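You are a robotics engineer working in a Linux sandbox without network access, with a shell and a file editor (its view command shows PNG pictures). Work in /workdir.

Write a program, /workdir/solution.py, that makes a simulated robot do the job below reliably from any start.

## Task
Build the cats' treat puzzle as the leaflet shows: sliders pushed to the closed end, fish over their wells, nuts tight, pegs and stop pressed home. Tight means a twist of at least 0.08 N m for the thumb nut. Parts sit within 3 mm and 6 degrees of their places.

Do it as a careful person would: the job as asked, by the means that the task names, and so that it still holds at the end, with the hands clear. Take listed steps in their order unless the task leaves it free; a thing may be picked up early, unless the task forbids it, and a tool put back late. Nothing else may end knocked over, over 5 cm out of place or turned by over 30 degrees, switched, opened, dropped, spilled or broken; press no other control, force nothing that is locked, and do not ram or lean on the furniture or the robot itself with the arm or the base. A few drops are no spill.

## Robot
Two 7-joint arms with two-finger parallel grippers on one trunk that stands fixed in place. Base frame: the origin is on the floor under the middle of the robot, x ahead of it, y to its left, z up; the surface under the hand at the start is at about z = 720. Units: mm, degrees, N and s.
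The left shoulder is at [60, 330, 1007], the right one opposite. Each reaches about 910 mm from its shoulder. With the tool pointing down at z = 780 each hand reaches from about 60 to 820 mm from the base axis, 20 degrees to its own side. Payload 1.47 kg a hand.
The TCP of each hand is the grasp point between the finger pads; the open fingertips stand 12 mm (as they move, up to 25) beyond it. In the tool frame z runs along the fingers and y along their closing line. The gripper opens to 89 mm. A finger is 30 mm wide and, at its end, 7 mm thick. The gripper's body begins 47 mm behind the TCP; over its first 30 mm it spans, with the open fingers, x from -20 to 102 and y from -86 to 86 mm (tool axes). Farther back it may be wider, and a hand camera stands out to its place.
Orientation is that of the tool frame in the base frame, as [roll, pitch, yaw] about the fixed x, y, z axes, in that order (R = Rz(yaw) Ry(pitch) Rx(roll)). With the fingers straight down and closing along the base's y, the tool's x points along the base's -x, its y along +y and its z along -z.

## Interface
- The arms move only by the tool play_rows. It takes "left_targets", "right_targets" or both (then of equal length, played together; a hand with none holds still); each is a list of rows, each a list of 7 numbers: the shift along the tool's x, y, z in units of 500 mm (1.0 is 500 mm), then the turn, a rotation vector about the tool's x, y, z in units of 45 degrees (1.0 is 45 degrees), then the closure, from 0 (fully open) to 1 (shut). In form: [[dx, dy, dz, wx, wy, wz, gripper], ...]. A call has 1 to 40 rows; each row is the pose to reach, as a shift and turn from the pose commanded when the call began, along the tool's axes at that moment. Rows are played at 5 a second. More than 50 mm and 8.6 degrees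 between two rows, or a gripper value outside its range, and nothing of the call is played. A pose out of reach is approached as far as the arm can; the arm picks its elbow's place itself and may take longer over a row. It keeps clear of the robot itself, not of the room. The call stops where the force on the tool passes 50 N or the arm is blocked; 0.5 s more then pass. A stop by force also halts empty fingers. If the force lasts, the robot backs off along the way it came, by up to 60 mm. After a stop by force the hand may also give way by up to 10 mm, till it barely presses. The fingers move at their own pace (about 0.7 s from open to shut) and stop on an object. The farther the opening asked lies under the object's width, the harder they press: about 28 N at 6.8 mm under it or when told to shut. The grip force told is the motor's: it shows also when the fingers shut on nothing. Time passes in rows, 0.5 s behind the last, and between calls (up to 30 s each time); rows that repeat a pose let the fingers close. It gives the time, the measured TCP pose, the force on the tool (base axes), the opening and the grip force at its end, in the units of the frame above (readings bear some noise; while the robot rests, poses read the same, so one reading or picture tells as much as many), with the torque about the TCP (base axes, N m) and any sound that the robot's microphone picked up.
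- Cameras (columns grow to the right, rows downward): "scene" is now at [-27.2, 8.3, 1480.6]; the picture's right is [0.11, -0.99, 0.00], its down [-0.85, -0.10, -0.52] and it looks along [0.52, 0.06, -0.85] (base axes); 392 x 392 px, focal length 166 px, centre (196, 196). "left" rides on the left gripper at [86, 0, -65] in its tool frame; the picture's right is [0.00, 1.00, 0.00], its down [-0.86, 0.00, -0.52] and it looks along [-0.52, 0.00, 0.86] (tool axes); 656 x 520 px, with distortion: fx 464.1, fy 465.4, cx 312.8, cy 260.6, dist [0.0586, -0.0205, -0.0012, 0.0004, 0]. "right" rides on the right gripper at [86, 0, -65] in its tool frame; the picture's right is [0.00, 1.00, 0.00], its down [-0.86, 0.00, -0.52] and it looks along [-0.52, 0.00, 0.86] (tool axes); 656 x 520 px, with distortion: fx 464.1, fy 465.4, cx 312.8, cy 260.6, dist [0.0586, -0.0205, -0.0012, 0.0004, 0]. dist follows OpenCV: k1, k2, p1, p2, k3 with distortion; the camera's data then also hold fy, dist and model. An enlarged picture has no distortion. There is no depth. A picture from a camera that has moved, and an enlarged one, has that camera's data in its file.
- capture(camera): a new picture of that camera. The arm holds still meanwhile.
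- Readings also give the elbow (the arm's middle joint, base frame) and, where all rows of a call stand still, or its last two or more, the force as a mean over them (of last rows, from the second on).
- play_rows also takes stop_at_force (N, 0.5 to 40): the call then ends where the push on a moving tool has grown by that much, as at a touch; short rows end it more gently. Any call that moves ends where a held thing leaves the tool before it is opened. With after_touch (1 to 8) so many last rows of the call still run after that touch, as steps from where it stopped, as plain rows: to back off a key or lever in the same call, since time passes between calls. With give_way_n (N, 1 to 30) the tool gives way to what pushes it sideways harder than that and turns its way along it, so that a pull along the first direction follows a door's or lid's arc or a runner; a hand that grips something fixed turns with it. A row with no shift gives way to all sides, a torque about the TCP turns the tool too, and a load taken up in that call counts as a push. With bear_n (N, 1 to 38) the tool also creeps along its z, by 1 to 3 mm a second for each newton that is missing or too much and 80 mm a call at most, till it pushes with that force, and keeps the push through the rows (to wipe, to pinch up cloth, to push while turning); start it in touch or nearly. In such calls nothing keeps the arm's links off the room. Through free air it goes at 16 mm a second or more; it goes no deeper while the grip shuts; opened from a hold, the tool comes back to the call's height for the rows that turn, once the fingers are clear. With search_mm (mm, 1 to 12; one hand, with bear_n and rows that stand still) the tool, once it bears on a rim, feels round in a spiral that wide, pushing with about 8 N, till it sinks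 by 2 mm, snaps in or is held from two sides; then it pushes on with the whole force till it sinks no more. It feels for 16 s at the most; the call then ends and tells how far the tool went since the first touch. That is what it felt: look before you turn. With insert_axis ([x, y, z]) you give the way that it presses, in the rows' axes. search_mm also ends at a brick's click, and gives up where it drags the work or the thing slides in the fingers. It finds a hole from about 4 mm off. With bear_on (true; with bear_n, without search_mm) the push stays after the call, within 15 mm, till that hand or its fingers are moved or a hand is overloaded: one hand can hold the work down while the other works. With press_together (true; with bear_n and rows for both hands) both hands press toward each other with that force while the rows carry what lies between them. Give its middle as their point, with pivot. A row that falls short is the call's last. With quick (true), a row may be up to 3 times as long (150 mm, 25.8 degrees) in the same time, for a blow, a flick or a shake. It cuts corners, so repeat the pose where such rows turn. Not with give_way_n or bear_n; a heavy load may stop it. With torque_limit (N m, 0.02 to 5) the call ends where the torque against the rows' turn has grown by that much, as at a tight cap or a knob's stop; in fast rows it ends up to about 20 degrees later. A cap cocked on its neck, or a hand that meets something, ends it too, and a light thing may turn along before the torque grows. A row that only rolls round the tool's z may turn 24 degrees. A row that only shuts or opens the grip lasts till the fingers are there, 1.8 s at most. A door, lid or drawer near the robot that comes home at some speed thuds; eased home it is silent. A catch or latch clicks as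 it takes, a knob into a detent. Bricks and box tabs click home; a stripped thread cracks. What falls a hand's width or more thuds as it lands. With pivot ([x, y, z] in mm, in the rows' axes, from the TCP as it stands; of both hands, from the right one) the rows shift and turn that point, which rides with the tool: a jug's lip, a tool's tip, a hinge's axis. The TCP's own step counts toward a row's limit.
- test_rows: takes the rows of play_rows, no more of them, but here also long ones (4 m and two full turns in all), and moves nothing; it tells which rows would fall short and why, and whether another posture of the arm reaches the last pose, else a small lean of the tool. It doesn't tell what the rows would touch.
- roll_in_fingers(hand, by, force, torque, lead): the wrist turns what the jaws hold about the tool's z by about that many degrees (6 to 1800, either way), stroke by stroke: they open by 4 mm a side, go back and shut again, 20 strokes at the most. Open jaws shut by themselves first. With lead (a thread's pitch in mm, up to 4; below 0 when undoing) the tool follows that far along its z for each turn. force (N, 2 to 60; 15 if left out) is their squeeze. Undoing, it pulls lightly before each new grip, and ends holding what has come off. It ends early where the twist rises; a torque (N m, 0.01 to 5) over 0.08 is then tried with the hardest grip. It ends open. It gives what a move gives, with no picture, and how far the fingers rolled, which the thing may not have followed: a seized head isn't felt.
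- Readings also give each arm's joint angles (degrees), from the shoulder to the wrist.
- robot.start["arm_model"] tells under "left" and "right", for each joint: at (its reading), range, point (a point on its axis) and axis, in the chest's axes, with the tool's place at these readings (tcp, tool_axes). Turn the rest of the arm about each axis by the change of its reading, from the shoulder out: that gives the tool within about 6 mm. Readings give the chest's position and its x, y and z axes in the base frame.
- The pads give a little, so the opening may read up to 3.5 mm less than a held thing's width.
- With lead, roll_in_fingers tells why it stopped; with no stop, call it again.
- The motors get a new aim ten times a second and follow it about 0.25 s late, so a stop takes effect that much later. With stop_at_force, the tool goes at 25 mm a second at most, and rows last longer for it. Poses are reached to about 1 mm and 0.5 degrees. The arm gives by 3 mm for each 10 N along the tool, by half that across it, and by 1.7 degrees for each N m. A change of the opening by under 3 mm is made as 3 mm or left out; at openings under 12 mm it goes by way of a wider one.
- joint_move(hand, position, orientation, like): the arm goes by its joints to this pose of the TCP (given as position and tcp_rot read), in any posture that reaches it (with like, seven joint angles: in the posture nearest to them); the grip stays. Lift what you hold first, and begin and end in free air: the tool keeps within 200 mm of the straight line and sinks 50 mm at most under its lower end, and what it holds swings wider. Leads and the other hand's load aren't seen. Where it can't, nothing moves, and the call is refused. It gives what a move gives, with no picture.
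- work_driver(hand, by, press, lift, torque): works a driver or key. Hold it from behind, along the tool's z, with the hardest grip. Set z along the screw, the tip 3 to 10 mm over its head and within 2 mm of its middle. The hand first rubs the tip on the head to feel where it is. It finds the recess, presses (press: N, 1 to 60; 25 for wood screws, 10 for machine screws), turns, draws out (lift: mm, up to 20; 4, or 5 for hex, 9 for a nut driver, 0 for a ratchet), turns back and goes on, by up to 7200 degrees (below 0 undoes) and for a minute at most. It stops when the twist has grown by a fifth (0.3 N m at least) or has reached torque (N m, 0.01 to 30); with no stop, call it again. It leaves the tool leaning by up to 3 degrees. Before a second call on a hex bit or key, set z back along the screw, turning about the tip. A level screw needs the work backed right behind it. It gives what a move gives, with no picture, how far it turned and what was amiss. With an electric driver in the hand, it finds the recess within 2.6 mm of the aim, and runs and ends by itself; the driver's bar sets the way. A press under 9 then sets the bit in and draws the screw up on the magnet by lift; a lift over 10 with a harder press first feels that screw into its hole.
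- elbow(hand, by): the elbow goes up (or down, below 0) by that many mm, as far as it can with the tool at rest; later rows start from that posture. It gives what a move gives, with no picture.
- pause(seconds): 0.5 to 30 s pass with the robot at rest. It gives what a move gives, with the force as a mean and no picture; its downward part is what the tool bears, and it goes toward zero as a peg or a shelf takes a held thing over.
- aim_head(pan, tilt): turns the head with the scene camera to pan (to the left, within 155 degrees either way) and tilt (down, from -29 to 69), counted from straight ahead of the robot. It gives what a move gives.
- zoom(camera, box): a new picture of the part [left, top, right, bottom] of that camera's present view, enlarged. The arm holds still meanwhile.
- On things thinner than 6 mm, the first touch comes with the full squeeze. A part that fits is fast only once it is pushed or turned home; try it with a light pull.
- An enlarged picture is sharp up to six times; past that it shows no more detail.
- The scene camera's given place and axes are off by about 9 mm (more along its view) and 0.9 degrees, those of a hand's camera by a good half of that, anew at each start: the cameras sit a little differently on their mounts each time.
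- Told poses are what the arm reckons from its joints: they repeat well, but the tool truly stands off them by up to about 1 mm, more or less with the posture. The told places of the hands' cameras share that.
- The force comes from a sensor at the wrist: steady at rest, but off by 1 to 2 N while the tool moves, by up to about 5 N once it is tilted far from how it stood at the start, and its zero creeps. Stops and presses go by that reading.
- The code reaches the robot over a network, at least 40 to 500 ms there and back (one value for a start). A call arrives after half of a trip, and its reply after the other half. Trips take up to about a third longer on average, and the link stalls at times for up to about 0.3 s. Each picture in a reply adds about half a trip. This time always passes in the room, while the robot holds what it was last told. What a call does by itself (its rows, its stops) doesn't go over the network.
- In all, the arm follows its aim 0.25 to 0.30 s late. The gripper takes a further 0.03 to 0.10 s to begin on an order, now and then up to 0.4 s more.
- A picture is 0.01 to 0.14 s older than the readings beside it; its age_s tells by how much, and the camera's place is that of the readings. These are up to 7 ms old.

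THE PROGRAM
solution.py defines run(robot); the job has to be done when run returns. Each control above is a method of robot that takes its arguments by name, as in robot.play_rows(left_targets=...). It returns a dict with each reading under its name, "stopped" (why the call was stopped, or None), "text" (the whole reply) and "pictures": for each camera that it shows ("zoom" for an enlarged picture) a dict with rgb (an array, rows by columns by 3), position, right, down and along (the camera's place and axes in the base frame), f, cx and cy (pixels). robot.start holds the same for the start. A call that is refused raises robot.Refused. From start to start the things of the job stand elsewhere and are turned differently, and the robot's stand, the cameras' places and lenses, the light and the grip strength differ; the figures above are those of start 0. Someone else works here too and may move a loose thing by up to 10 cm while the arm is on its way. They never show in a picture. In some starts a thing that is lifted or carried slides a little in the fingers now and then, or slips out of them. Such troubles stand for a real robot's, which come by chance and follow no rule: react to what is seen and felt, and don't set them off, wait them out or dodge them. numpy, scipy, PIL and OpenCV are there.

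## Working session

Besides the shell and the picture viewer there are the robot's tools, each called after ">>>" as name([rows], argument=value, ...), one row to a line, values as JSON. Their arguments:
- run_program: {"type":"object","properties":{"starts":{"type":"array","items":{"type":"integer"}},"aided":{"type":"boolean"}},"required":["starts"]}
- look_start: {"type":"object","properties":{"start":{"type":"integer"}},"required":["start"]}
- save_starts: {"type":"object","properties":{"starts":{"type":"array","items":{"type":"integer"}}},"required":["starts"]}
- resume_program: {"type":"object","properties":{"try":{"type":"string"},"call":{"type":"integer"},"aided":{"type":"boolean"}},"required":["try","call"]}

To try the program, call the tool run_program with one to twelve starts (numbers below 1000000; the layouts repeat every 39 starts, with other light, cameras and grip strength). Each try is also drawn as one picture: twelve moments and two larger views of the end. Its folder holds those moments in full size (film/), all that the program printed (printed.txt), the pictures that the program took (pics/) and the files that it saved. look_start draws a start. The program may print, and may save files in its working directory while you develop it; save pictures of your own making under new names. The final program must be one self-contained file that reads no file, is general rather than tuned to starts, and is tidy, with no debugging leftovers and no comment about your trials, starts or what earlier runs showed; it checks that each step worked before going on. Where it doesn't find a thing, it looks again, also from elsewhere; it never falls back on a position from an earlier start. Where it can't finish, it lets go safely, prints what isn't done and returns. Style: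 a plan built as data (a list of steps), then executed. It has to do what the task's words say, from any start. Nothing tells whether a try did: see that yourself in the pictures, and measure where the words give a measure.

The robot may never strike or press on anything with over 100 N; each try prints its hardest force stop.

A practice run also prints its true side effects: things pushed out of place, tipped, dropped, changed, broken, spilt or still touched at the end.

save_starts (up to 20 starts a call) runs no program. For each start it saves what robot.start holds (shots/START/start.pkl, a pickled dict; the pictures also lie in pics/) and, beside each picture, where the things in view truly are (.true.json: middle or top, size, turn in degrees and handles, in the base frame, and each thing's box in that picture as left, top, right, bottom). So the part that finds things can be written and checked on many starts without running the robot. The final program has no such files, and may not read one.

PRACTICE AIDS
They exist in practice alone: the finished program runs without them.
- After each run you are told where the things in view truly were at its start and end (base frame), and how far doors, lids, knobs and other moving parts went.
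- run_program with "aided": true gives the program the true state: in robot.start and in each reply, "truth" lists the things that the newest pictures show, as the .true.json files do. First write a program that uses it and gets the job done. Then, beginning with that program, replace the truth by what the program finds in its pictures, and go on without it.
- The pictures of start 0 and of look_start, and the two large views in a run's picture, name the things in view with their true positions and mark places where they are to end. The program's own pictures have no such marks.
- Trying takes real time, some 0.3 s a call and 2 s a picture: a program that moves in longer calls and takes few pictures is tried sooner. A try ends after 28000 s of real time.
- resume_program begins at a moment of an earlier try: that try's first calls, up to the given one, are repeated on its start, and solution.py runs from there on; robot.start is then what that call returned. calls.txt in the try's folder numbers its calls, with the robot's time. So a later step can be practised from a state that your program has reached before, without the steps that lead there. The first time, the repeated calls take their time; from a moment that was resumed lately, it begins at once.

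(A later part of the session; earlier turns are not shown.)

```bash
cd /workdir && cat src/c_vision.py src/e_arm.py
```

```text
# ---------------------------------------------------------------- pictures

# Each colour is one or more ranges of hue (degrees), saturation and value (0 to 1).
COLOURS = {
    "grey": [((-61, 301), (-1, 0.08), (0.24, 2))],
    "wood": [((27, 46), (0.3, 0.7), (0.25, 2)), ((27, 60), (0.2, 0.7), (0.88, 2))],
    "brown": [((10, 28), (0.2, 0.72), (0.08, 0.7))],
    "orange": [((15, 36), (0.69, 2), (0.3, 2)), ((18, 31), (0.42, 2), (0.7, 2))],
    "yellow": [((36, 62), (0.62, 2), (0.1, 2)), ((39, 62), (0.35, 2), (0.1, 0.88))],
    "green": [((85, 135), (0.2, 2), (0.08, 2))],
    "teal": [((160, 192), (0.2, 2), (0.05, 2))],
    "blue": [((205, 232), (0.22, 2), (0.08, 2))],
    "pink": [((-35, -6), (0.17, 0.75), (0.1, 2))],
    "red": [((-6, 12), (0.35, 2), (0.1, 2))],
}


def camera_pose(picture):
    pose = shift(*picture["position"])
    axes = np.c_[picture["right"], picture["down"], picture["along"]]
    pose[:3, :3] = Rotation.from_matrix(axes).as_matrix()
    return pose


class View:
    """A picture with its camera."""

    def __init__(self, picture, correction=np.eye(4), gains=None):
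        self.told = camera_pose(picture)
        self.pose = self.told @ correction
        self.focal = np.array([picture["f"], picture.get("fy", picture["f"])])
        self.centre = np.array([picture["cx"], picture["cy"]]) - 0.5
        self.dist = np.array(picture.get("dist", np.zeros(5)), float)
        rgb = cv2.GaussianBlur(picture["rgb"].astype(np.float32), (0, 0), 0.7)
        self.gains = self.white_balance(rgb) if gains is None else gains
        self.rgb = rgb * self.gains
        self.shape = rgb.shape[:2]
        hue, self.saturation, self.value = cv2.split(cv2.cvtColor(self.rgb / 255, cv2.COLOR_RGB2HSV))
        self.hue = np.where(hue > 300, hue - 360, hue)
        dark = (self.value < 0.24) & (self.saturation * self.value < 0.05)
        self.fingers = self.joined_to_the_foot(dark)
        self.masks = {}

    @staticmethod
    def white_balance(rgb):
        """The gains that make the table grey."""
        pixels = rgb[::4, ::4].reshape(-1, 3)
        top, bottom = pixels.max(axis=1), pixels.min(axis=1)
        greys = pixels[(top > 70) & (top < 215) & (bottom > 0.76 * top)]
        if len(greys) < 100:
            return np.ones(3, np.float32)
        return np.median(greys[:, 1:2] / greys, axis=0)

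    @staticmethod
    def joined_to_the_foot(mask):
        """The blobs that reach the picture's lower edge, as the fingers do."""
        _, labels = cv2.connectedComponents(cv2.morphologyEx(mask.view(np.uint8), cv2.MORPH_OPEN, np.ones((5, 5))))
        return np.isin(labels, labels[-1][labels[-1] > 0])

    def bright(self):
        """Pixels that are whiter than the table around them."""
        blue, pale = self.rgb[..., 2], (self.saturation < 0.15) & (self.value > 0.27)
        level = np.percentile(blue[pale], 40) if pale.mean() > 0.15 else 110
        around = np.clip(np.where(pale, blue, level)[::8, ::8], 0, 1.15 * level)
        around = cv2.medianBlur(np.minimum(around, 255).astype(np.uint8), 31)
        return (blue > 1.2 * cv2.resize(around, self.shape[::-1])) & (self.saturation < 0.25)

    def white(self):
        """White plastic is bright in the light and has a warm tint in the shade."""
        red, green, blue = cv2.split(cv2.GaussianBlur(self.rgb, (0, 0), 1.0))
        warm = ((red + green) / 2 > 1.045 * blue) & (self.saturation < 0.27) & (self.value > 0.27)
        return cv2.morphologyEx((warm | self.bright()).view(np.uint8), cv2.MORPH_OPEN,
                                np.ones((5, 5))).view(bool)

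    def mask(self, colour):
        if colour not in self.masks:
            channels = self.hue, self.saturation, self.value
            self.masks[colour] = self.white() if colour == "white" else np.any(
                [np.all([(low < channel) & (channel < high) for channel, (low, high) in zip(channels, box)],
                        axis=0) for box in COLOURS[colour]], axis=0) & ~self.fingers
        return self.masks[colour]

    def project(self, points, camera=None):
        """Pixels of points; those far outside the field of view land far outside the picture."""
        local = placed(inverse(self.pose if camera is None else camera), points)
        x, y = np.moveaxis(local[..., :2] / np.maximum(local[..., 2:], 5.0), -1, 0)
        k1, k2, p1, p2 = self.dist[:4]
        r2 = np.minimum(x * x + y * y, 1.2)
        radial = 1 + k1 * r2 + k2 * r2 * r2
        u = x * radial + 2 * p1 * x * y + p2 * (r2 + 2 * x * x)
        v = y * radial + 2 * p2 * x * y + p1 * (r2 + 2 * y * y)
        return np.stack([u, v], axis=-1) * self.focal + self.centre

    def rays(self, pixels):
        scaled = (np.reshape(pixels, (-1, 1, 2)) - self.centre) / self.focal
        ideal = cv2.undistortPoints(scaled, np.eye(3), self.dist)[:, 0]
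        return np.c_[ideal, np.ones(len(ideal))] @ self.pose[:3, :3].T

    def on_level(self, pixels, z):
        """Where the rays of pixels meet the level z."""
        rays, eye = self.rays(pixels), self.pose[:3, 3]
        return eye + rays * ((z - eye[2]) / np.minimum(rays[:, 2:], -1e-3))

    def inside(self, pixels, margin=3):
        return ((pixels > margin) & (pixels < np.array(self.shape[::-1]) - 1 - margin)).all(axis=-1)

    def sample(self, image, pixels):
        return map_coordinates(image, [pixels[..., 1], pixels[..., 0]], order=1, mode="nearest",
                               output=np.float32)

    def silhouette(self, pieces, pose, camera=None):
        """The pixels that a body of convex pieces covers."""
        image = np.zeros(self.shape, np.uint8)
        for piece in pieces:
            pixels = np.clip(self.project(placed(pose, piece), camera), -4000, 4000)
            hull = cv2.convexHull(np.round(pixels * 16).astype(np.int32))
            cv2.fillConvexPoly(image, hull, 1, shift=4)
        return image.astype(bool)


# ---------------------------------------------------------------- fitting models to edges

STEP = 0.5
EDGE_NOISE = 1.5
Matches = namedtuple("Matches", "points pixels normals tried")


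def strongest(response, steps, least):
    """Per row, where the response peaks (near the middle is preferred) and whether it counts."""
    rows = np.arange(len(response))
    weighted = response * (1 - 0.5 * (steps / steps[-1]) ** 2)
    k = weighted[:, 1:-1].argmax(axis=1) + 1
    before, peak, after = (response[rows, k + i] for i in (-1, 0, 1))
    bend = np.minimum(before - 2 * peak + after, -1e-6)
    offsets = steps[k] + STEP * np.clip((before - after) / (2 * bend), -1, 1)
    return offsets, peak > least


def match_falls(view, image, edges, pose, reach, ground, camera=None):
    """Match model edges to places where image falls on leaving the material marked in ground."""
    points, outward, ground = edges[:, :3], edges[:, 3:], ground.view(np.uint8)
    pixels = view.project(placed(pose, points), camera)
    along = view.project(placed(pose, points + 0.1 * np.cross(outward[:, 3:], outward[:, :3])),
                         camera) - pixels
    across = view.project(placed(pose, points + 0.1 * outward[:, :3]), camera) - pixels
    normals = along[:, ::-1] * [1, -1]
    normals *= np.sign((normals * across).sum(axis=1, keepdims=True))
    normals /= np.linalg.norm(normals, axis=1, keepdims=True) + 1e-9
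    steps = np.arange(-reach - 1, reach + 1.01, STEP)
    lines = pixels[:, None] + normals[:, None] * steps[:, None]
    fall = view.sample(image, lines - normals[:, None]) - view.sample(image, lines + normals[:, None])
    fall *= view.sample(ground, lines - 3 * normals[:, None]) > 0.5
    offsets, good = strongest(fall, steps, 10.0)
    tried = view.inside(pixels, reach + 4) & (view.sample(ground, lines).max(axis=1) > 0.5)
    good &= tried
    found = pixels + normals * offsets[:, None]
    return Matches(points[good], found[good], normals[good], int(tried.sum()))


def misfit(view, matches, pose, camera=None):
    """How many pixels each matched edge lies off its model."""
    pixels = view.project(placed(pose, matches.points), camera)
    return ((pixels - matches.pixels) * matches.normals).sum(axis=1)


def solve(residuals, start, sigmas, softness, rounds=3):
    """Robust Gauss-Newton; sigmas tell how far from zero each unknown is expected."""
    x, sigmas = np.array(start, float), np.asarray(sigmas, float)
    errors = residuals(x)
    slopes = np.array([residuals(x + step) - errors for step in 0.01 * np.eye(len(x))]).T / 0.01
    for _ in range(rounds):
        weighted = slopes.T / (1 + (errors / softness) ** 2) / EDGE_NOISE ** 2
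        x -= np.linalg.solve(weighted @ slopes + np.diag(sigmas ** -2), weighted @ errors + x / sigmas ** 2)
        errors = residuals(x)
    return x


def straight_edge(a, b, outward, spacing=8.0, face=UP):
    """Points along an edge of a face, each with the direction off the face and its normal."""
    count = max(3, int(np.linalg.norm(np.subtract(b, a)) / spacing))
    points = np.linspace(a, b, count + 2)[1:-1]
    return np.c_[points, np.tile(np.r_[outward, face], (count, 1))]


def hole_edge(centre, radius, z, count=16):
    return np.c_[ring(radius, z, *centre, count), -ring(1.0, 0.0, count=count), np.tile(UP, (count, 1))]


def widened(mask, pixels):
    return cv2.dilate(mask.view(np.uint8), np.ones((2 * pixels + 1,) * 2)).view(bool)


def board_edges():
    (x, y), z = BOARD_HALF, BOARD_TOP
    inner, outer = CHANNEL_Y + CHANNEL_HALF, CHANNEL_Y - CHANNEL_HALF
    lines = [((-x, -y), (x, -y), (0, -1)), ((-x, y), (x, y), (0, 1)), ((-x, -y), (-x, y), (-1, 0)),
             ((x, inner), (x, y), (1, 0)), ((CHANNEL_END, inner), (LIPS_END, inner), (0, -1)),
             ((CHANNEL_END, outer), (LIPS_END, outer), (0, 1)),
             ((CHANNEL_END, outer), (CHANNEL_END, inner), (1, 0))]
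    return np.vstack([straight_edge((*a, z), (*b, z), (*outward, 0)) for a, b, outward in lines]
                     + [hole_edge(centre, HOLE_RADIUS, z) for centre in PEG_HOLES]
                     + [hole_edge(centre, WELL_RADIUS, z) for centre in WELLS]
                     + [hole_edge(centre, RECESS_RADIUS, z, 24) for centre in RECESSES.values()]
                     + [hole_edge(STOP_HOLE, HOLE_RADIUS, FLOOR)])


EdgeModel = namedtuple("EdgeModel", "colour edges")
BOARD_EDGES = EdgeModel("wood", board_edges())
RACK_EDGES = EdgeModel("brown", np.vstack([hole_edge(centre, 5.8, RACK_TOP, 32) for centre in RACK_HOLES]))


def match_edges(view, model, pose, reach, hidden, camera=None):
    pixels = view.project(placed(pose, model.edges[:, :3]), camera)
    shown = view.sample(hidden.view(np.uint8), pixels) < 0.5
    return match_falls(view, view.rgb[..., 0], model.edges[shown], pose, reach, view.mask(model.colour), camera)


def finger_edges():
    """Edges of the fully open fingers in the tool's frame, as the hand camera sees them."""
    edges = []
    for side in (1, -1):
        y, inward = side * 45.3, (0, -side, 0)
        edges += [straight_edge((-12, y, 11.1), (12, y, 11.1), UP, 1.2, inward),
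                  straight_edge((-16, y, -10), (-16, y, 8), (-1, 0, 0), 1.2, inward),
                  straight_edge((15, side * 46, 9.9), (15, side * 51, 9.9), UP, 0.4, (1, 0, 0))]
    return np.vstack(edges)


FINGER_EDGES = finger_edges()


def match_outline(view, mask, pieces, pose, reach, hidden):
    """Match the outline of a body of convex pieces to the rim of mask, or to any edge if that is None."""
    hulls = []
    for piece in pieces:
        pixels = view.project(placed(pose, piece))
        order = cv2.convexHull(pixels.astype(np.float32), returnPoints=False)[:, 0]
        sides = np.roll(pixels[order], -1, axis=0) - pixels[order]
        lengths = np.linalg.norm(sides, axis=1) + 1e-9
        hulls.append((piece[order], pixels[order], sides[:, ::-1] * [1, -1] / lengths[:, None], lengths))
    spacing = max(2.0, sum(hull[3].sum() for hull in hulls) / 200)
    points, normals = [], []
    for corners, _, outward, lengths in hulls:
        ends = np.cumsum(lengths)
        marks = np.arange(0, ends[-1], spacing)
        side = np.searchsorted(ends, marks)
        share = (1 - (ends[side] - marks) / lengths[side])[:, None]
        along = corners[side] * (1 - share) + np.roll(corners, -1, axis=0)[side] * share
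        beside = view.project(placed(pose, along)) + 2.5 * outward[side]
        free = np.ones(len(along), bool)
        for _, other, directions, _ in hulls:
            free &= (beside @ directions.T - (other * directions).sum(axis=1)).max(axis=1) > 0
        points.append(along[free])
        normals.append(outward[side][free])
    points, normals = np.vstack(points), np.vstack(normals)
    pixels = view.project(placed(pose, points))
    steps = np.arange(-reach - 1, reach + 1.01, STEP)
    lines, unit = pixels[:, None] + normals[:, None] * steps[:, None], normals[:, None]
    change = np.array([view.sample(channel, lines - unit) - view.sample(channel, lines + unit)
                       for channel in np.moveaxis(view.rgb, 2, 0)])
    change = np.linalg.norm(change - 0.75 * change.mean(axis=0), axis=0)
    hidden = hidden.view(np.uint8)
    if mask is not None:
        inner, outer = (view.sample(mask.view(np.uint8), lines + away * unit) for away in (-2.5, 3))
        change *= (inner > 0.5) & (outer < 0.5)
    change *= view.sample(hidden, lines + 2 * unit) < 0.5
    offsets, good = strongest(change, steps, 2.5)
    tried = view.inside(pixels) & (view.sample(hidden, pixels + 2 * normals) < 0.5)
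    good &= tried
    found = pixels + normals * offsets[:, None]
    return Matches(points[good], found[good], normals[good], int(tried.sum()))

# ---------------------------------------------------------------- a model of the arms

SIDES = {"left": 1, "right": -1}
UPPER_ARM = np.array([52.5, 0.0, 293.0])
FOREARM = np.array([-77.5, 0.0, 342.5])
WRIST_TO_TCP = np.array([-76.0, 0.0, 247.0])
JOINT_LOW = np.array([-175, -116, -175, -3, -175, -95, -175.0])
JOINT_HIGH = np.array([175, 118, 175, 181, 175, 178, 175.0])
LAST_JOINT = np.arange(-172.0, 173.0, 2.0)
UNDO_LAST_JOINT = turn("z", -LAST_JOINT - 180)[:, :3, :3]
FULL_OPENING = 89.0


def shoulder(side):
    return np.array([60.0, 330.0 * SIDES[side], 1007.0])


def joint_signs(side):
    """The left arm counts every other joint the other way round."""
    return np.array([-SIDES[side], 1] * 4)[:7]


def links(side, joints):
    """The frames of the elbow, the wrist and the tool."""
    q = joints * joint_signs(side)
    elbow = shift(*shoulder(side)) @ turn("z", q[0]) @ turn("y", q[1]) @ turn("z", q[2]) @ shift(*UPPER_ARM)
    wrist = elbow @ turn("y", q[3]) @ shift(*FOREARM) @ turn("z", q[4]) @ turn("y", q[5])
    return elbow, wrist, wrist @ shift(*WRIST_TO_TCP) @ turn("z", q[6] + 180)


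def posture(side, tool):
    """The easiest joint angles that reach a pose and how awkward they are, or (None, inf)."""
    hand = tool[:3, :3] @ UNDO_LAST_JOINT
    back = shoulder(side) - tool[:3, 3] + hand @ WRIST_TO_TCP
    upper, fore = np.linalg.norm(UPPER_ARM), np.linalg.norm(FOREARM)
    stretch = ((back ** 2).sum(axis=1) - upper ** 2 - fore ** 2) / (2 * upper * fore)
    near = stretch < 0.985
    if not near.any():
        return None, np.inf
    hand, back, stretch, q7 = hand[near], back[near], stretch[near], LAST_JOINT[near]
    q4 = np.degrees(np.arccos(np.maximum(stretch, -1)) + np.arctan2(*UPPER_ARM[::2]) - np.arctan2(*FOREARM[::2]))
    unbend = turn("y", -q4)[:, :3, :3]
    in_forearm, in_hand = -(unbend @ UPPER_ARM + FOREARM), np.einsum("nji,nj->ni", hand, back)
    sine = -in_hand[:, 1] / in_forearm[:, 0]
    q5 = np.degrees(np.arcsin(np.clip(sine, -1, 1)))
    q6 = wrap(np.degrees(np.arctan2(in_forearm[:, 0] * np.cos(np.radians(q5)), in_forearm[:, 2])
                         - np.arctan2(in_hand[:, 0], in_hand[:, 2])))
    arm = hand @ (turn("y", -q6) @ turn("z", -q5))[:, :3, :3] @ unbend
    way = np.where(arm[:, 2, 0] > 0, -1, 1)
    q1 = np.degrees(np.arctan2(way * arm[:, 1, 2], way * arm[:, 0, 2]))
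    q2 = way * np.degrees(np.arccos(np.clip(arm[:, 2, 2], -1, 1)))
    q3 = np.degrees(np.arctan2(way * arm[:, 2, 1], -way * arm[:, 2, 0]))
    joints = np.c_[q1, q2, q3, q4, q5, q6, q7]
    room = np.minimum(joints - JOINT_LOW, JOINT_HIGH - joints).min(axis=1)
    cost = ((q5 / 45) ** 2 + (q3 / 60) ** 2 + (np.maximum(0, 45 - room) / 16) ** 2
            + (np.maximum(0, stretch - 0.85) / 0.07) ** 2)
    cost[(abs(sine) > 0.97) | (room < 8) | (arm[:, 2] @ UPPER_ARM < -40)] = np.inf
    best = cost.argmin()
    return (joints[best] * joint_signs(side), cost[best]) if np.isfinite(cost[best]) else (None, np.inf)


def skin(xs, ys, zs, spacing=12.0):
    """Points on the faces of a box."""
    points = block(*[np.linspace(low, high, 2 + int(abs(high - low) / spacing)) for low, high in (xs, ys, zs)])
    return points[((points == points.min(axis=0)) | (points == points.max(axis=0))).any(axis=1)]


HOUSING = np.vstack([skin((-25, 25), (-53, 53), (-75, -42)), skin((-38, 38), (-53, 53), (-150, -70), 18),
                     skin((-61, -30), (-18, 18), (-113, -69)), skin((40, 108), (-21, 21), (-103, -53))])
BALL = np.array([point / np.linalg.norm(point) for point in skin((-1, 1), (-1, 1), (-1, 1), 0.9)])


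@functools.lru_cache(maxsize=None)
def gripper_points(*openings):
    """Points on the gripper in the tool's frame, with the fingers at each of these openings."""
    points = [HOUSING]
    for opening in openings:
        half, tip, knuckle = opening / 2, fingertip(opening), np.interp(opening, (0, FULL_OPENING), (60, 88))
        finger = np.vstack([skin((-PAD_HALF, PAD_HALF), (half, half + 7), (tip - 38, tip), 8),
                            skin((-10, 10), (half + 7, half + 14), (tip - 45, tip - 8)),
                            skin((-14, 14), (half + 14, half + 32), (-45, -18)),
                            skin((-14, 14), (half + 32, knuckle), (-60, -31))])
        points += [finger, finger * [1, -1, 1]]
    return np.vstack(points)


def arm_points(side, joints):
    """Points on the wrist and the forearm."""
    elbow, wrist, _ = links(side, joints)
    centres = np.vstack([placed(wrist, [(0, -40, 0), (0, 40, 0), (-76, 0, 0), (-76, 0, 40), (-76, 0, 80)]),
                         np.linspace(wrist[:3, 3], elbow[:3, 3], 8)])
    return (centres[:, None] + 52 * BALL).reshape(-1, 3)


class Relief:
    """How high things stand over each spot of the table, widened by several margins."""

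    CELL, CORNER, SHAPE = 2.0, np.array([0.0, -900.0]), (900, 650)
    MARGINS = (0, 4, 8, 14, 26)

    def __init__(self, bodies):
        heights = np.full(self.SHAPE, TABLE, np.float32)
        for corners in sorted(bodies, key=lambda corners: corners[:, 2].max()):
            hull = cv2.convexHull(np.round((corners[:, :2] - self.CORNER) / self.CELL * 16).astype(np.int32))
            cv2.fillConvexPoly(heights, hull, float(corners[:, 2].max()), shift=4)
        self.maps = [cv2.dilate(heights, cv2.getStructuringElement(cv2.MORPH_ELLIPSE, (margin + 1,) * 2))
                     for margin in self.MARGINS]

    def clearances(self, points):
        """For each margin, how far the points stand above everything."""
        cells = np.round((points[:, :2] - self.CORNER) / self.CELL).astype(int)
        columns, rows = np.clip(cells, 0, np.array(self.SHAPE[::-1]) - 1).T
        return np.array([(points[:, 2] - heights[rows, columns]).min() for heights in self.maps])

    def judge(self, side, tool, openings):
        """The posture for a pose and its cost, which is infinite out of reach or in collision."""
        free = self.clearances(placed(tool, gripper_points(*openings))) > 0
        joints, cost = posture(side, tool) if free[0] else (None, np.inf)
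        if joints is None:
            return None, np.inf
        arm_free = self.clearances(arm_points(side, joints)) > (0, 4, 8, 12, 20)
        return joints, cost + ~free @ (0, 8, 2, 1, 0.3) + ~arm_free @ (0, 0, 4, 2, 1) + (0 if arm_free[1] else np.inf)
```

```bash
cd /workdir && cat src/d_find.py; cat dev/lib.py; cat dev/lg.sh; ls dev tmp runs
```

```text
# ---------------------------------------------------------------- finding things

AREA = np.array([[170.0, -680.0], [1130.0, 680.0]])
CELL, BORDER = 4.0, 240.0
Sighting = namedtuple("Sighting", "pose quality")


def grid(low, high):
    xs, ys = (np.arange(a, b, CELL) for a, b in zip(low, high))
    return np.stack(np.meshgrid(xs, ys, [0.0], indexing="ij"), axis=-1)[:, :, 0]


GRID = grid(AREA[0] - BORDER, AREA[1] + BORDER)


def in_area(point):
    return bool(np.all((AREA[0] < point[:2]) & (point[:2] < AREA[1])))


def centre_of(kind, pose):
    corners = np.vstack(kind.pieces)
    return placed(pose, (corners.min(axis=0) + corners.max(axis=0)) / 2)


def slid(pose, step, about):
    """The pose moved level by step = (x, y, turn about the vertical through a point)."""
    return shift(*step[:2]) @ shift(*about) @ turn("z", step[2]) @ shift(*-about) @ pose


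def from_above(views, masks, z):
    """For each cell of GRID on the level z: 1 where the masks show, -1 where not, 0 if unseen."""
    votes, seen = np.zeros((2,) + GRID.shape[:2], np.float32)
    for view, mask in zip(views, masks):
        pixels = view.project(GRID + z * UP)
        clear = view.inside(pixels) & (view.sample(view.fingers.view(np.uint8), pixels) < 0.5)
        votes += clear * (2 * view.sample(mask.view(np.uint8), pixels) - 1)
        seen += clear
    return votes / np.maximum(seen, 1)


def search_flat(votes, pattern, yaws):
    """Where a pattern best fits a map from above, and how well (up to 1)."""
    patch = grid((-BORDER, -BORDER), (BORDER + 1, BORDER + 1))
    best = Sighting(None, -np.inf)
    for yaw in yaws:
        template = pattern(*np.moveaxis(placed(turn("z", -yaw), patch), -1, 0)[:2]).astype(np.float32)
        scores = cv2.matchTemplate(votes, template / abs(template).sum(), cv2.TM_CCORR)
        i, j = np.unravel_index(scores.argmax(), scores.shape)
        if scores[i, j] > best.quality:
            best = Sighting(shift(*GRID[i, j, :2] + BORDER, TABLE) @ turn("z", yaw), scores[i, j])
    return best


def board_pattern(x, y):
    outside = np.maximum(abs(x) - BOARD_HALF[0], abs(y) - BOARD_HALF[1])
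    return np.select([outside < -20, outside < 0, outside < 24], [0.3, 1.0, -1.0])


def leaflet_pattern(x, y):
    outside = np.maximum(-x, abs(y) - LEAFLET_HALF)
    return np.select([x > 32, outside < 0, outside < 32], [0.0, 1.0, -1.0])


def search_board(view):
    """The board's rough pose; the coloured recesses and the dark lips tell which way round."""
    wood = view.mask("wood") | view.mask("orange")
    pose, quality = search_flat(from_above([view], [wood], TABLE + BOARD_TOP), board_pattern, range(0, 180, 4))

    def marks(candidate):
        spots = [(name.split()[0], ring(8, FLOOR, *centre)) for name, centre in RECESSES.items()]
        spots += [("brown", block(range(-130, 80, 10), (CHANNEL_Y - 17, CHANNEL_Y + 17), (BOARD_TOP,)))]
        return sum(view.sample(view.mask(colour).view(np.uint8), view.project(placed(candidate, points))).mean()
                   for colour, points in spots)

    return Sighting(max([pose, pose @ turn("z", 180.0)], key=marks), quality)


def search_leaflet(views):
    paper = [view.bright() for view in views]
    return search_flat(from_above(views, paper, TABLE), leaflet_pattern, range(-36, 37, 3))


def fit(view, match, pose_at, sigmas, reaches):
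    """Adjust the unknowns of pose_at till the edges fit; the quality is the share of them that do."""
    x = np.zeros(len(sigmas))
    for reach in reaches:
        matches = match(pose_at(x), reach)
        x = solve(lambda at: misfit(view, matches, pose_at(at)), x, sigmas, reach / 3)
    return Sighting(pose_at(x), (abs(misfit(view, matches, pose_at(x))) < 1.5).sum() / (matches.tried + 8))


def fit_edges(view, model, pose, hidden, about, sigmas, reaches):
    """Refine the pose of the board or the rack, most exactly near the point about."""
    return fit(view, lambda at, reach: match_edges(view, model, at, reach, hidden),
               lambda x: slid(pose, x, about), sigmas, reaches)


def calibrate(views, tools, board):
    """How a hand's camera truly sits, and the board, from views of it with the fingers open."""
    mount = from_vector(np.mean([to_vector(inverse(tool) @ view.told) for tool, view in zip(tools, views)], axis=0))
    darkness = -np.max([view.rgb.max(axis=2) for view in views], axis=0)
    sigmas = np.r_[50, 50, 50, 5, 5, 5, 1, 1, 1, np.tile([0.5, 0.5, 0.5, 0.03, 0.03, 0.03], len(views))]

    def unpack(x):
        correction = from_vector(x[3:9])
        cameras = [view.told @ correction @ from_vector(wobble) for view, wobble in zip(views, x[9:].reshape(-1, 6))]
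        return slid(board, x[:3], board[:3, 3]), cameras, correction

    def residuals(x):
        pose, cameras, correction = unpack(x)
        return np.concatenate([misfit(view, found, pose, camera) for view, found, camera in zip(views, edges, cameras)]
                              + [misfit(views[0], fingers, np.eye(4), mount @ correction)])

    x = np.zeros(len(sigmas))
    poses = [fit_edges(view, BOARD_EDGES, board, view.fingers, board[:3, 3], (30, 30, 5), (30, 20, 12, 6)).pose
             for view in views]
    cameras, correction = [view.told for view in views], np.eye(4)
    for reach in (8, 8, 4, 2, 2):
        edges = [match_edges(view, BOARD_EDGES, pose, reach, view.fingers, camera)
                 for view, pose, camera in zip(views, poses, cameras)]
        fingers = match_falls(views[0], darkness, FINGER_EDGES, np.eye(4), 3 * reach, darkness > -70, mount @ correction)
        x = solve(residuals, x, sigmas, reach / 4, rounds=5)
        pose, cameras, correction = unpack(x)
        poses = [pose] * len(views)
    quality = (abs(residuals(x)) < 1).sum() / (sum(found.tried for found in edges) + fingers.tried + 8)
    return correction, Sighting(pose, quality)


def overlap(view, pieces, pose, mask, hidden):
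    """The share of a part that is in sight, and the share of that which has its colour."""
    pixels = np.vstack([view.project(placed(pose, piece)) for piece in pieces])
    body = view.silhouette(pieces, pose)
    shown = body & ~hidden
    return view.inside(pixels, 0).mean() * shown.sum() / (body.sum() + 1), (shown & mask).sum() / (shown.sum() + 1)


def fit_outline(view, pieces, pose_at, sigmas, reaches, mask, hidden):
    return fit(view, lambda at, reach: match_outline(view, mask, pieces, at, reach, hidden), pose_at, sigmas, reaches)


def fit_any_edges(view, pieces, pose_at, sigmas, hidden):
    """Fit without regard to colour, which fails in the shade and in light thrown back by the wood."""
    pose = fit_outline(view, pieces, pose_at, sigmas, (10, 6, 3), None, hidden).pose
    matches = match_outline(view, None, pieces, pose, 8, hidden)
    return Sighting(pose, (abs(misfit(view, matches, pose)) < 1.5).sum() / (matches.tried + 8))


def fit_part(view, kind, pose, mask, hidden, reaches=(6, 3, 2)):
    """Refine the pose of a part at rest."""
    turns = len(kind.yaws) > 1 and is_upright(pose) == is_upright(kind.rest)
    start, about = pose, centre_of(kind, pose)
    pose, quality = fit_outline(view, kind.pieces, lambda x: slid(start, x, about), (10, 10, 10 if turns else 0.01),
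                                reaches, mask, hidden)
    shown, coloured = overlap(view, kind.pieces, pose, mask, hidden)
    return Sighting(pose, quality * coloured ** 2 * min(1.0, shown / 0.7) ** 2)


def either_way(view, kind, seen, mask, hidden):
    """A pin that is seen end on looks alike both ways round; such a sighting counts for less."""
    turned_round = fit_part(view, kind, slid(seen.pose, (0, 0, 180), centre_of(kind, seen.pose)), mask, hidden,
                            (12, 6, 3, 2))
    worse, better = sorted([seen, turned_round], key=lambda sighting: sighting.quality)
    return Sighting(better.pose, better.quality * np.interp(better.quality - worse.quality, (0.08, 0.2), (0.5, 1)))


def on_the_table(view, kind, pose):
    """Whether the table shows around a part, and not the floor."""
    centre = centre_of(kind, pose)
    radius = np.linalg.norm(placed(pose, np.vstack(kind.pieces)) - centre, axis=1).max()
    pixels = view.project(ring(radius + 12, TABLE, *centre[:2]))
    pixels = pixels[view.inside(pixels) & (view.sample(view.value, pixels) > 0.24)]
    return len(pixels) > 0 and (view.sample(view.saturation, pixels) < 0.1).mean() > 0.3


def best_templates(view, kind, rests, score, corner, scale):
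    """The rests, each moved to where its silhouette collects most of score, the best first."""
    found = []
    for rest in rests:
        outlines = [view.project(placed(rest, piece)) for piece in kind.pieces]
        low, high = np.vstack(outlines).min(axis=0), np.vstack(outlines).max(axis=0)
        template = np.zeros(np.minimum(np.ceil((high - low) * scale).astype(int)[::-1] + 1, score.shape), np.uint8)
        for outline in outlines:
            hull = cv2.convexHull(np.round((outline - low) * scale * 16).astype(np.int32))
            cv2.fillConvexPoly(template, hull, 1, shift=4)
        _, total, _, at = cv2.minMaxLoc(cv2.matchTemplate(score, template.astype(np.float32), cv2.TM_CCORR))
        centre = centre_of(kind, rest)
        moved = view.project(centre) + corner + (np.array(at) + 0.5) / scale - 0.5 - low
        found.append((total, shift(*view.on_level(moved, centre[2])[0] - centre) @ rest))
    return [pose for _, pose in sorted(found, key=lambda item: -item[0])]


def find_parts(view, kind, z, ignored):
    """Sightings of the parts of a kind that rest on the level z, outside the ignored pixels."""
    mask, hidden = view.mask(kind.colour) & ~ignored, view.fingers
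    count, labels, boxes, middles = cv2.connectedComponentsWithStats(mask.view(np.uint8))
    middle = centre_of(kind, kind.rest)
    sightings = []
    for label in np.flatnonzero(boxes[1:, 4] > 60) + 1:
        spot = view.on_level(middles[label], z + middle[2])[0]
        if not in_area(spot) or angle_between(view.pose[:3, 3] - spot, UP) > 65:
            continue
        rests = [shift(*spot) @ turn("z", yaw) @ shift(*-middle) @ kind.rest for yaw in kind.yaws]
        area = view.silhouette(kind.pieces, rests[0]).sum()
        blob = labels == label
        size = int(1.5 * np.sqrt(area))
        left, top, width, height = boxes[label, :4]
        while 0.4 * area < blob.sum() < 8 * area:
            score = np.pad(np.where(blob, 1, np.where(hidden, 0, -1)).astype(np.float32), size)
            score = score[top:top + height + 2 * size, left:left + width + 2 * size]
            scale = min(1.0, 50 / size)
            score = cv2.resize(score, None, fx=scale, fy=scale, interpolation=cv2.INTER_AREA)
            guesses = best_templates(view, kind, rests, score, np.array([left, top]) - size, scale)
            best = max((fit_part(view, kind, pose, mask, hidden) for pose in guesses[:3]), key=lambda s: s.quality)
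            if best.quality < 0.35:
                break
            sightings.append(best if is_upright(kind.rest) else either_way(view, kind, best, mask, hidden))
            blob &= ~view.silhouette(kind.pieces, best.pose)
    return sightings


import glob
_g={}
exec(compile(''.join(open(f).read() for f in sorted(glob.glob('/workdir/src/*.py'))),'solution','exec'),_g)
globals().update(_g)
import numpy as np, pickle, json
np.set_printoptions(suppress=True,linewidth=170,precision=2)
#!/bin/bash
# lg.sh run from to
sed -n "/$2/,/${3:-zzzz}/p" /workdir/runs/$1/log.txt | sed -e 's/; the commanded pose[^{]*/ /; s/stopped in row \([0-9]*\) ([a-z]* hand)/STOP\1/; s/the force on the tool changed by as much as was asked/touch/; s/ q\[[^]]*\]//; s/stop_at_force/F/; s/, /,/g; s/^  *//' | cut -c1-${W:-230}
dev:
base0.py
build.py
hooks.py
lg.sh
lib.py
sheet.py
show.py
track.py
undef.py

runs:
002_start1
004_start0
005_start0
006_start0
007_start1
007_start10
007_start17
007_start2
007_start28
007_start8
008_start1
008_start10
008_start8
009_start1
009_start10
009_start8
010_start0
011_start0
012_start1
012_start10
012_start8

tmp:
a.png
b.png
ba.py
c0.pkl
cal.pkl
cal.py
cal_012_start1.pkl
cal_012_start10.pkl
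cal_012_start8.pkl
crop.py
d1.png
d10.png
d17.png
d2.png
d28.png
d8.png
det.py
fing.py
held.py
hue.py
k.py
k2.py
lab.py
mont.py
mont0.png
mont1.png
mont2.png
mont3.png
nut.py
o1
o2
p0.txt
p1.txt
plan.py
r.py
s_fish.png
s_lid.png
s_nut.png
s_peg.png
s_pink.png
s_slider.png
s_stop.png
s_teal.png
s_yellow.png
shape.py
shape2.py
src_v1
src_v2
t1.py
t2.py
t3.py
t4.py
t5.py
t6.py
x_servo.py
```

```bash
cd /workdir && ls runs/012_start1 | grep -v pkl | head -20; ls runs/012_start1/film; cat tmp/plan.py; cat tmp/t3.py; cat tmp/t6.py; cat dev/track.py; cat dev/show.py; ls shots | head -50; nproc
```

```text
calls.txt
film
film.png
log.txt
pics
printed.txt
solution.py
00_0s.png
01_45s.png
02_100s.png
03_147s.png
04_207s.png
05_298s.png
06_525s.png
07_793s.png
08_1097s.png
09_1281s.png
10_1500s.png
11_1713s.png
import sys,time,glob; sys.path.insert(0,'dev')
from lib import *
NAME={'blue slider':'slider','cup lid':'lid','orange fish':'fish','green peg':'peg'}
def slices(lf):
    out=[]
    for x in range(0,193,12):
        out.append(placed(lf,block((x,193),(-210,210),(min(265,(x+12)*265/135),))))
    return out
for s in map(int,sys.argv[1:]):
    T={}
    for f in glob.glob(f'/workdir/shots/{s}/pics/*.true.json'):
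        for t in json.load(open(f))['things']: T[(t['name'],tuple(t['centre']))]=t
    parts=[]
    for t in T.values():
        if t['name']=='puzzle board': B=shift(*t['centre'][:2],720)@turn('z',t['yaw']); continue
        k=KINDS[NAME.get(t['name'],t['name'])]
        P=shift(*t['centre'][:2],720)@turn('z',t['yaw'])
        parts.append([k,P@shift(*(-centre_of(k,k.rest)*[1,1,0]))@k.rest])
    lf=shift(placed(B,BOARD)[:,0].max()+60,B[1,3],720)
    ends=np.vstack([placed(inverse(lf)@p[1],np.vstack(p[0].pieces)) for p in parts]+[placed(inverse(lf)@B,BOARD)]); near=-ends[abs(ends[:,1])<210][:,0].max()
    if near<35: lf=lf@shift(35-near)
    steps=[('slider',[shift(BAY_X,CHANNEL_Y,FLOOR),shift(x,CHANNEL_Y,FLOOR)]) for x in(-120,-70,-20)]+[('fish',[shift(*c,30)]) for c in STUDS]
    steps+=[('peg',[shift(*c,21)]) for c in sorted(PEG_HOLES,key=lambda c:-np.linalg.norm(placed(B,(*c,0))[:2]-(60,-330)))[2:]]+[(n,[shift(*c,16)]) for n,c in RECESSES.items()]+[('lid',[shift(*c,11+CUP_HEIGHTS[n])]) for n,c in RECESSES.items()]
    done=[];out=[];side='right';t0=time.time()
    for c in sorted(PEG_HOLES,key=lambda c:-np.linalg.norm(placed(B,(*c,0))[:2]-(60,-330)))[:2]: done.append([KINDS['peg'],B@shift(*c,20)])
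    for n,pl in steps:
        k=KINDS[n]; opts=[]
        for p in [p for p in parts if p[0] is k]:
            R=Relief([placed(B,BOARD)]+slices(lf)+[placed(q[1],c) for q in parts+done if q is not p for c in q[0].pieces])
            sp=[(x,y,720) for x in range(350,700,50) for y in range(-450,451,50)]
            sp=[a for a in sp if R.clearances(ring(45,1)+a)[-1]>0 and R.clearances(np.array([a])+UP)[-1]>0]
            sp.sort(key=lambda a:np.hypot(a[0]-480,a[1]-p[1][1,3]*.5)); 
            pn=Planner(k,R,[B@a for a in pl],[],sp[:12:2],side); opts.append((pn.without_table(p[1]),pn,p))
            if opts[-1][0].cost<GOOD_ENOUGH: break
        if not opts: continue
        m,pn,p=min(opts,key=lambda o:o[0].cost)
        if m.cost>EXTRA_MOVE+GOOD_ENOUGH:
            for _,pn2,p2 in opts:
                m2=pn2.by_table(p2[1],m.cost)
                if m2.cost<m.cost: m,pn,p=m2,pn2,p2; break
        if m.side is None: out.append(f'{n}:NONE@{p[1][:2,3].round()}{heading(p[1][:,2]):.0f}')
        elif m.cost<5: side=m.side
        else: side=m.side; out.append(f'{n[:2]}{m.side[0].upper()}{"*" if m.target!="board" else ""}{m.cost:.0f}'+(f'/{angle_between(m.hold[:3,2],-UP):.0f}' if n=='peg' else ''))
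        parts=[q for q in parts if q is not p]; done.append([k,B@pl[-1]])
    print(s,lf[:2,3].round(),round(near),' '.join(out),f'{time.time()-t0:.0f}s',flush=True)
import sys; sys.path.insert(0,'dev')
from show import *
import glob
def scene_of(d):
    s=Scene(); s.board=d['board']; s.leaflet=d['leaflet']; s.built=[(KINDS[k],p) for k,p in d['built']]; s.loose=[Part(KINDS[k],p,q) for k,p,q in d['loose']]
    return s
if __name__=='__main__':
  for run in ['012_start1','012_start8','012_start10']:
    for f in sorted(glob.glob(f'runs/{run}/v*.pkl')):
        d=pickle.load(open(f,'rb'))
        if len(d['built'])==3: break
    s=scene_of(d); kind=KINDS['stop']; part=s.parts(kind)[0]; rel=s.relief(part)
    print(run,f,part.centre(),heading(part.pose[:3,2]),'board',s.board[:3,3],heading(s.board[:,0]))
    goal=s.board@shift(*STOP_HOLE,FLOOR-STEM)
    for g in kind.grasps:
        if g.final:
            print(round(angle_between(g.pose[:3,2],-UP)),[round(float(rel.clearances(placed(goal@turn('z',a)@g.pose,gripper_points(g.width,g.width+10)))[0])) for a in range(0,360,30)])
import sys,re; sys.path.insert(0,'dev'); sys.path.insert(0,'tmp')
from show import *
from t3 import scene_of
import glob
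class H: pass
def job_of(run,f):
    d=pickle.load(open(f,'rb')); cal=pickle.load(open(f'tmp/cal_{run}.pkl','rb'))
    v=View(d['pic'],cal[d['side']],d['gains'])
    j=Job.__new__(Job); j.scene=scene_of(d); j.scene.built=[(k,shift(z=-1)@p) for k,p in j.scene.built]; j.hand=H(); j.hand.pose=d['tool']; j.hold=d['hold']; j.width=d['width']
    j.held=Part(KINDS[d['held']],d['lay']) if d['held'] else None
    return d,v,j
if __name__=='__main__':
  for run in sys.argv[1:]:
    L=open(f'runs/{run}/log.txt').read().split('\n')
    for f in sorted(glob.glob(f'runs/{run}/v*.pkl')):
        d=pickle.load(open(f,'rb'))
        if d['caller'][-1]!='hover' or d['caller'][-2]!='bring': continue
        d,v,j=job_of(run,f); n=int(f[-8:-4])
        places=[(BAY_X,CHANNEL_Y)]+PEG_HOLES+STUDS+list(RECESSES.values())
        nominal=j.held_pose()
        j.follow_held(v); hp=j.held_pose(); j.follow_board(v,hp[:3,3])
        hole=min((placed(j.scene.board,(*p,0)) for p in places),key=lambda p:np.linalg.norm(p[:2]-hp[:2,3]))
        aim=d['tool'][:2,3]+hole[:2]-hp[:2,3]
        i=[k for k,l in enumerate(L) if l.strip().startswith(f'#{n} ')][0]; ps=[]
        for l in L[i+1:]:
            if l.startswith('>>'): break
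            m=re.search(r' p\[([^\]]*)\]',l)
            if m: ps.append(np.array(eval(m.group(1))))
        R=d['tool'][:2,:2]; ex=R[:,0]/np.linalg.norm(R[:,0]); ey=R[:,1]/np.linalg.norm(R[:,1])
        rel=lambda p:np.array([(p[:2]-aim)@ex,(p[:2]-aim)@ey]).round(1)
        print(run[4:],n,d['held'],d['side'][0],'fit-nom',to_vector(inverse(nominal)@hp)[[0,1,2,4,5]].round(1),'old aim',rel(ps[0]),'touch',rel(ps[1]),'searched -> %s'%rel(ps[-1]) if len(ps)>2 else '',L[i+1:][[l.startswith('>>') for l in L[i+1:]].index(True)][3:40].strip())
"track.py run... : loose things whose true place changed while on the table"
import sys,pickle,glob,numpy as np
for run in sys.argv[1:]:
    print(run); known={}
    for f in sorted(glob.glob(f'/workdir/runs/{run}/v*.pkl')):
        d=pickle.load(open(f,'rb')); n=int(f[-8:-4])
        for t in d['truth'] or []:
            c=np.array(t['centre']); L=known.setdefault(t['name'],[])
            if t['foot_top_z'][0]>722: continue
            near=min(L,key=lambda e:np.linalg.norm(e[0]-c),default=None)
            dist=np.linalg.norm(near[0]-c) if near else 1e9
            if dist>30:
                L.append([c,n,t['yaw']])
                if n>45 and near is not None and 'peg' not in t['name']: print('  new',t['name'],c,'at',n)
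            else:
                if dist>1.8: print('  ',t['name'],near[0],'->',c,'between',near[1],n,'yaw',near[2],t['yaw']); near[0]=c; near[2]=t['yaw']
                near[1]=n
"show.py out cols scale run:n ... : saved views with the program's beliefs drawn in"
import sys; sys.path.insert(0,'/workdir/dev')
from lib import *
def outline(im,v,pieces,pose,c,z=1):
    for p in pieces:
        h=cv2.convexHull(np.round((np.clip(v.project(placed(pose,p)),-3000,3000)+.5)*z*16-8).astype('i4')); cv2.polylines(im,[h],True,c,1,cv2.LINE_AA,4)
def load(run,n):
    d=pickle.load(open(f'/workdir/runs/{run}/v{int(n):04d}.pkl','rb')); return d,View(d['pic'],d['cor'],d['gains'])
def draw(d,v,z=1):
    im=cv2.resize(v.rgb.clip(0,255).astype('u1'),None,fx=z,fy=z,interpolation=cv2.INTER_CUBIC)
    for k,p,q in d['loose']: outline(im,v,KINDS[k].pieces,p,(255,0,255),z)
    for k,p in d['built']: outline(im,v,KINDS[k].pieces,d['board']@p,(0,255,255),z)
    if d['held']: outline(im,v,KINDS[d['held']].pieces,d['tool']@inverse(d['hold']),(255,255,255),z)
    for p in v.project(placed(d['board'],BOARD_EDGES.edges[:,:3])): cv2.circle(im,tuple(((np.clip(p,-99,2000)+.5)*z).astype(int)),1,(255,0,0),-1)
    return im
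if __name__=='__main__':
    out,cols,z=sys.argv[1],int(sys.argv[2]),float(sys.argv[3]); ims=[]
    for a in sys.argv[4:]:
        if ':' in a: run,a=a.split(':')
        d,v=load(run,a); im=draw(d,v,z); cv2.putText(im,f"{run[4:]} {a} {d['caller'][-1]}",(4,16),0,.55,(255,0,0),2); ims.append(im)
    ims+=[ims[0]*0]*(-len(ims)%cols)
    cv2.imwrite(out,np.vstack([np.hstack(ims[i:i+cols]) for i in range(0,len(ims),cols)])[...,::-1])
0
1
10
11
12
13
14
15
16
17
18
19
2
20
21
22
23
24
25
26
27
28
29
3
30
31
32
33
34
35
36
37
38
4
5
6
7
8
9
2
```

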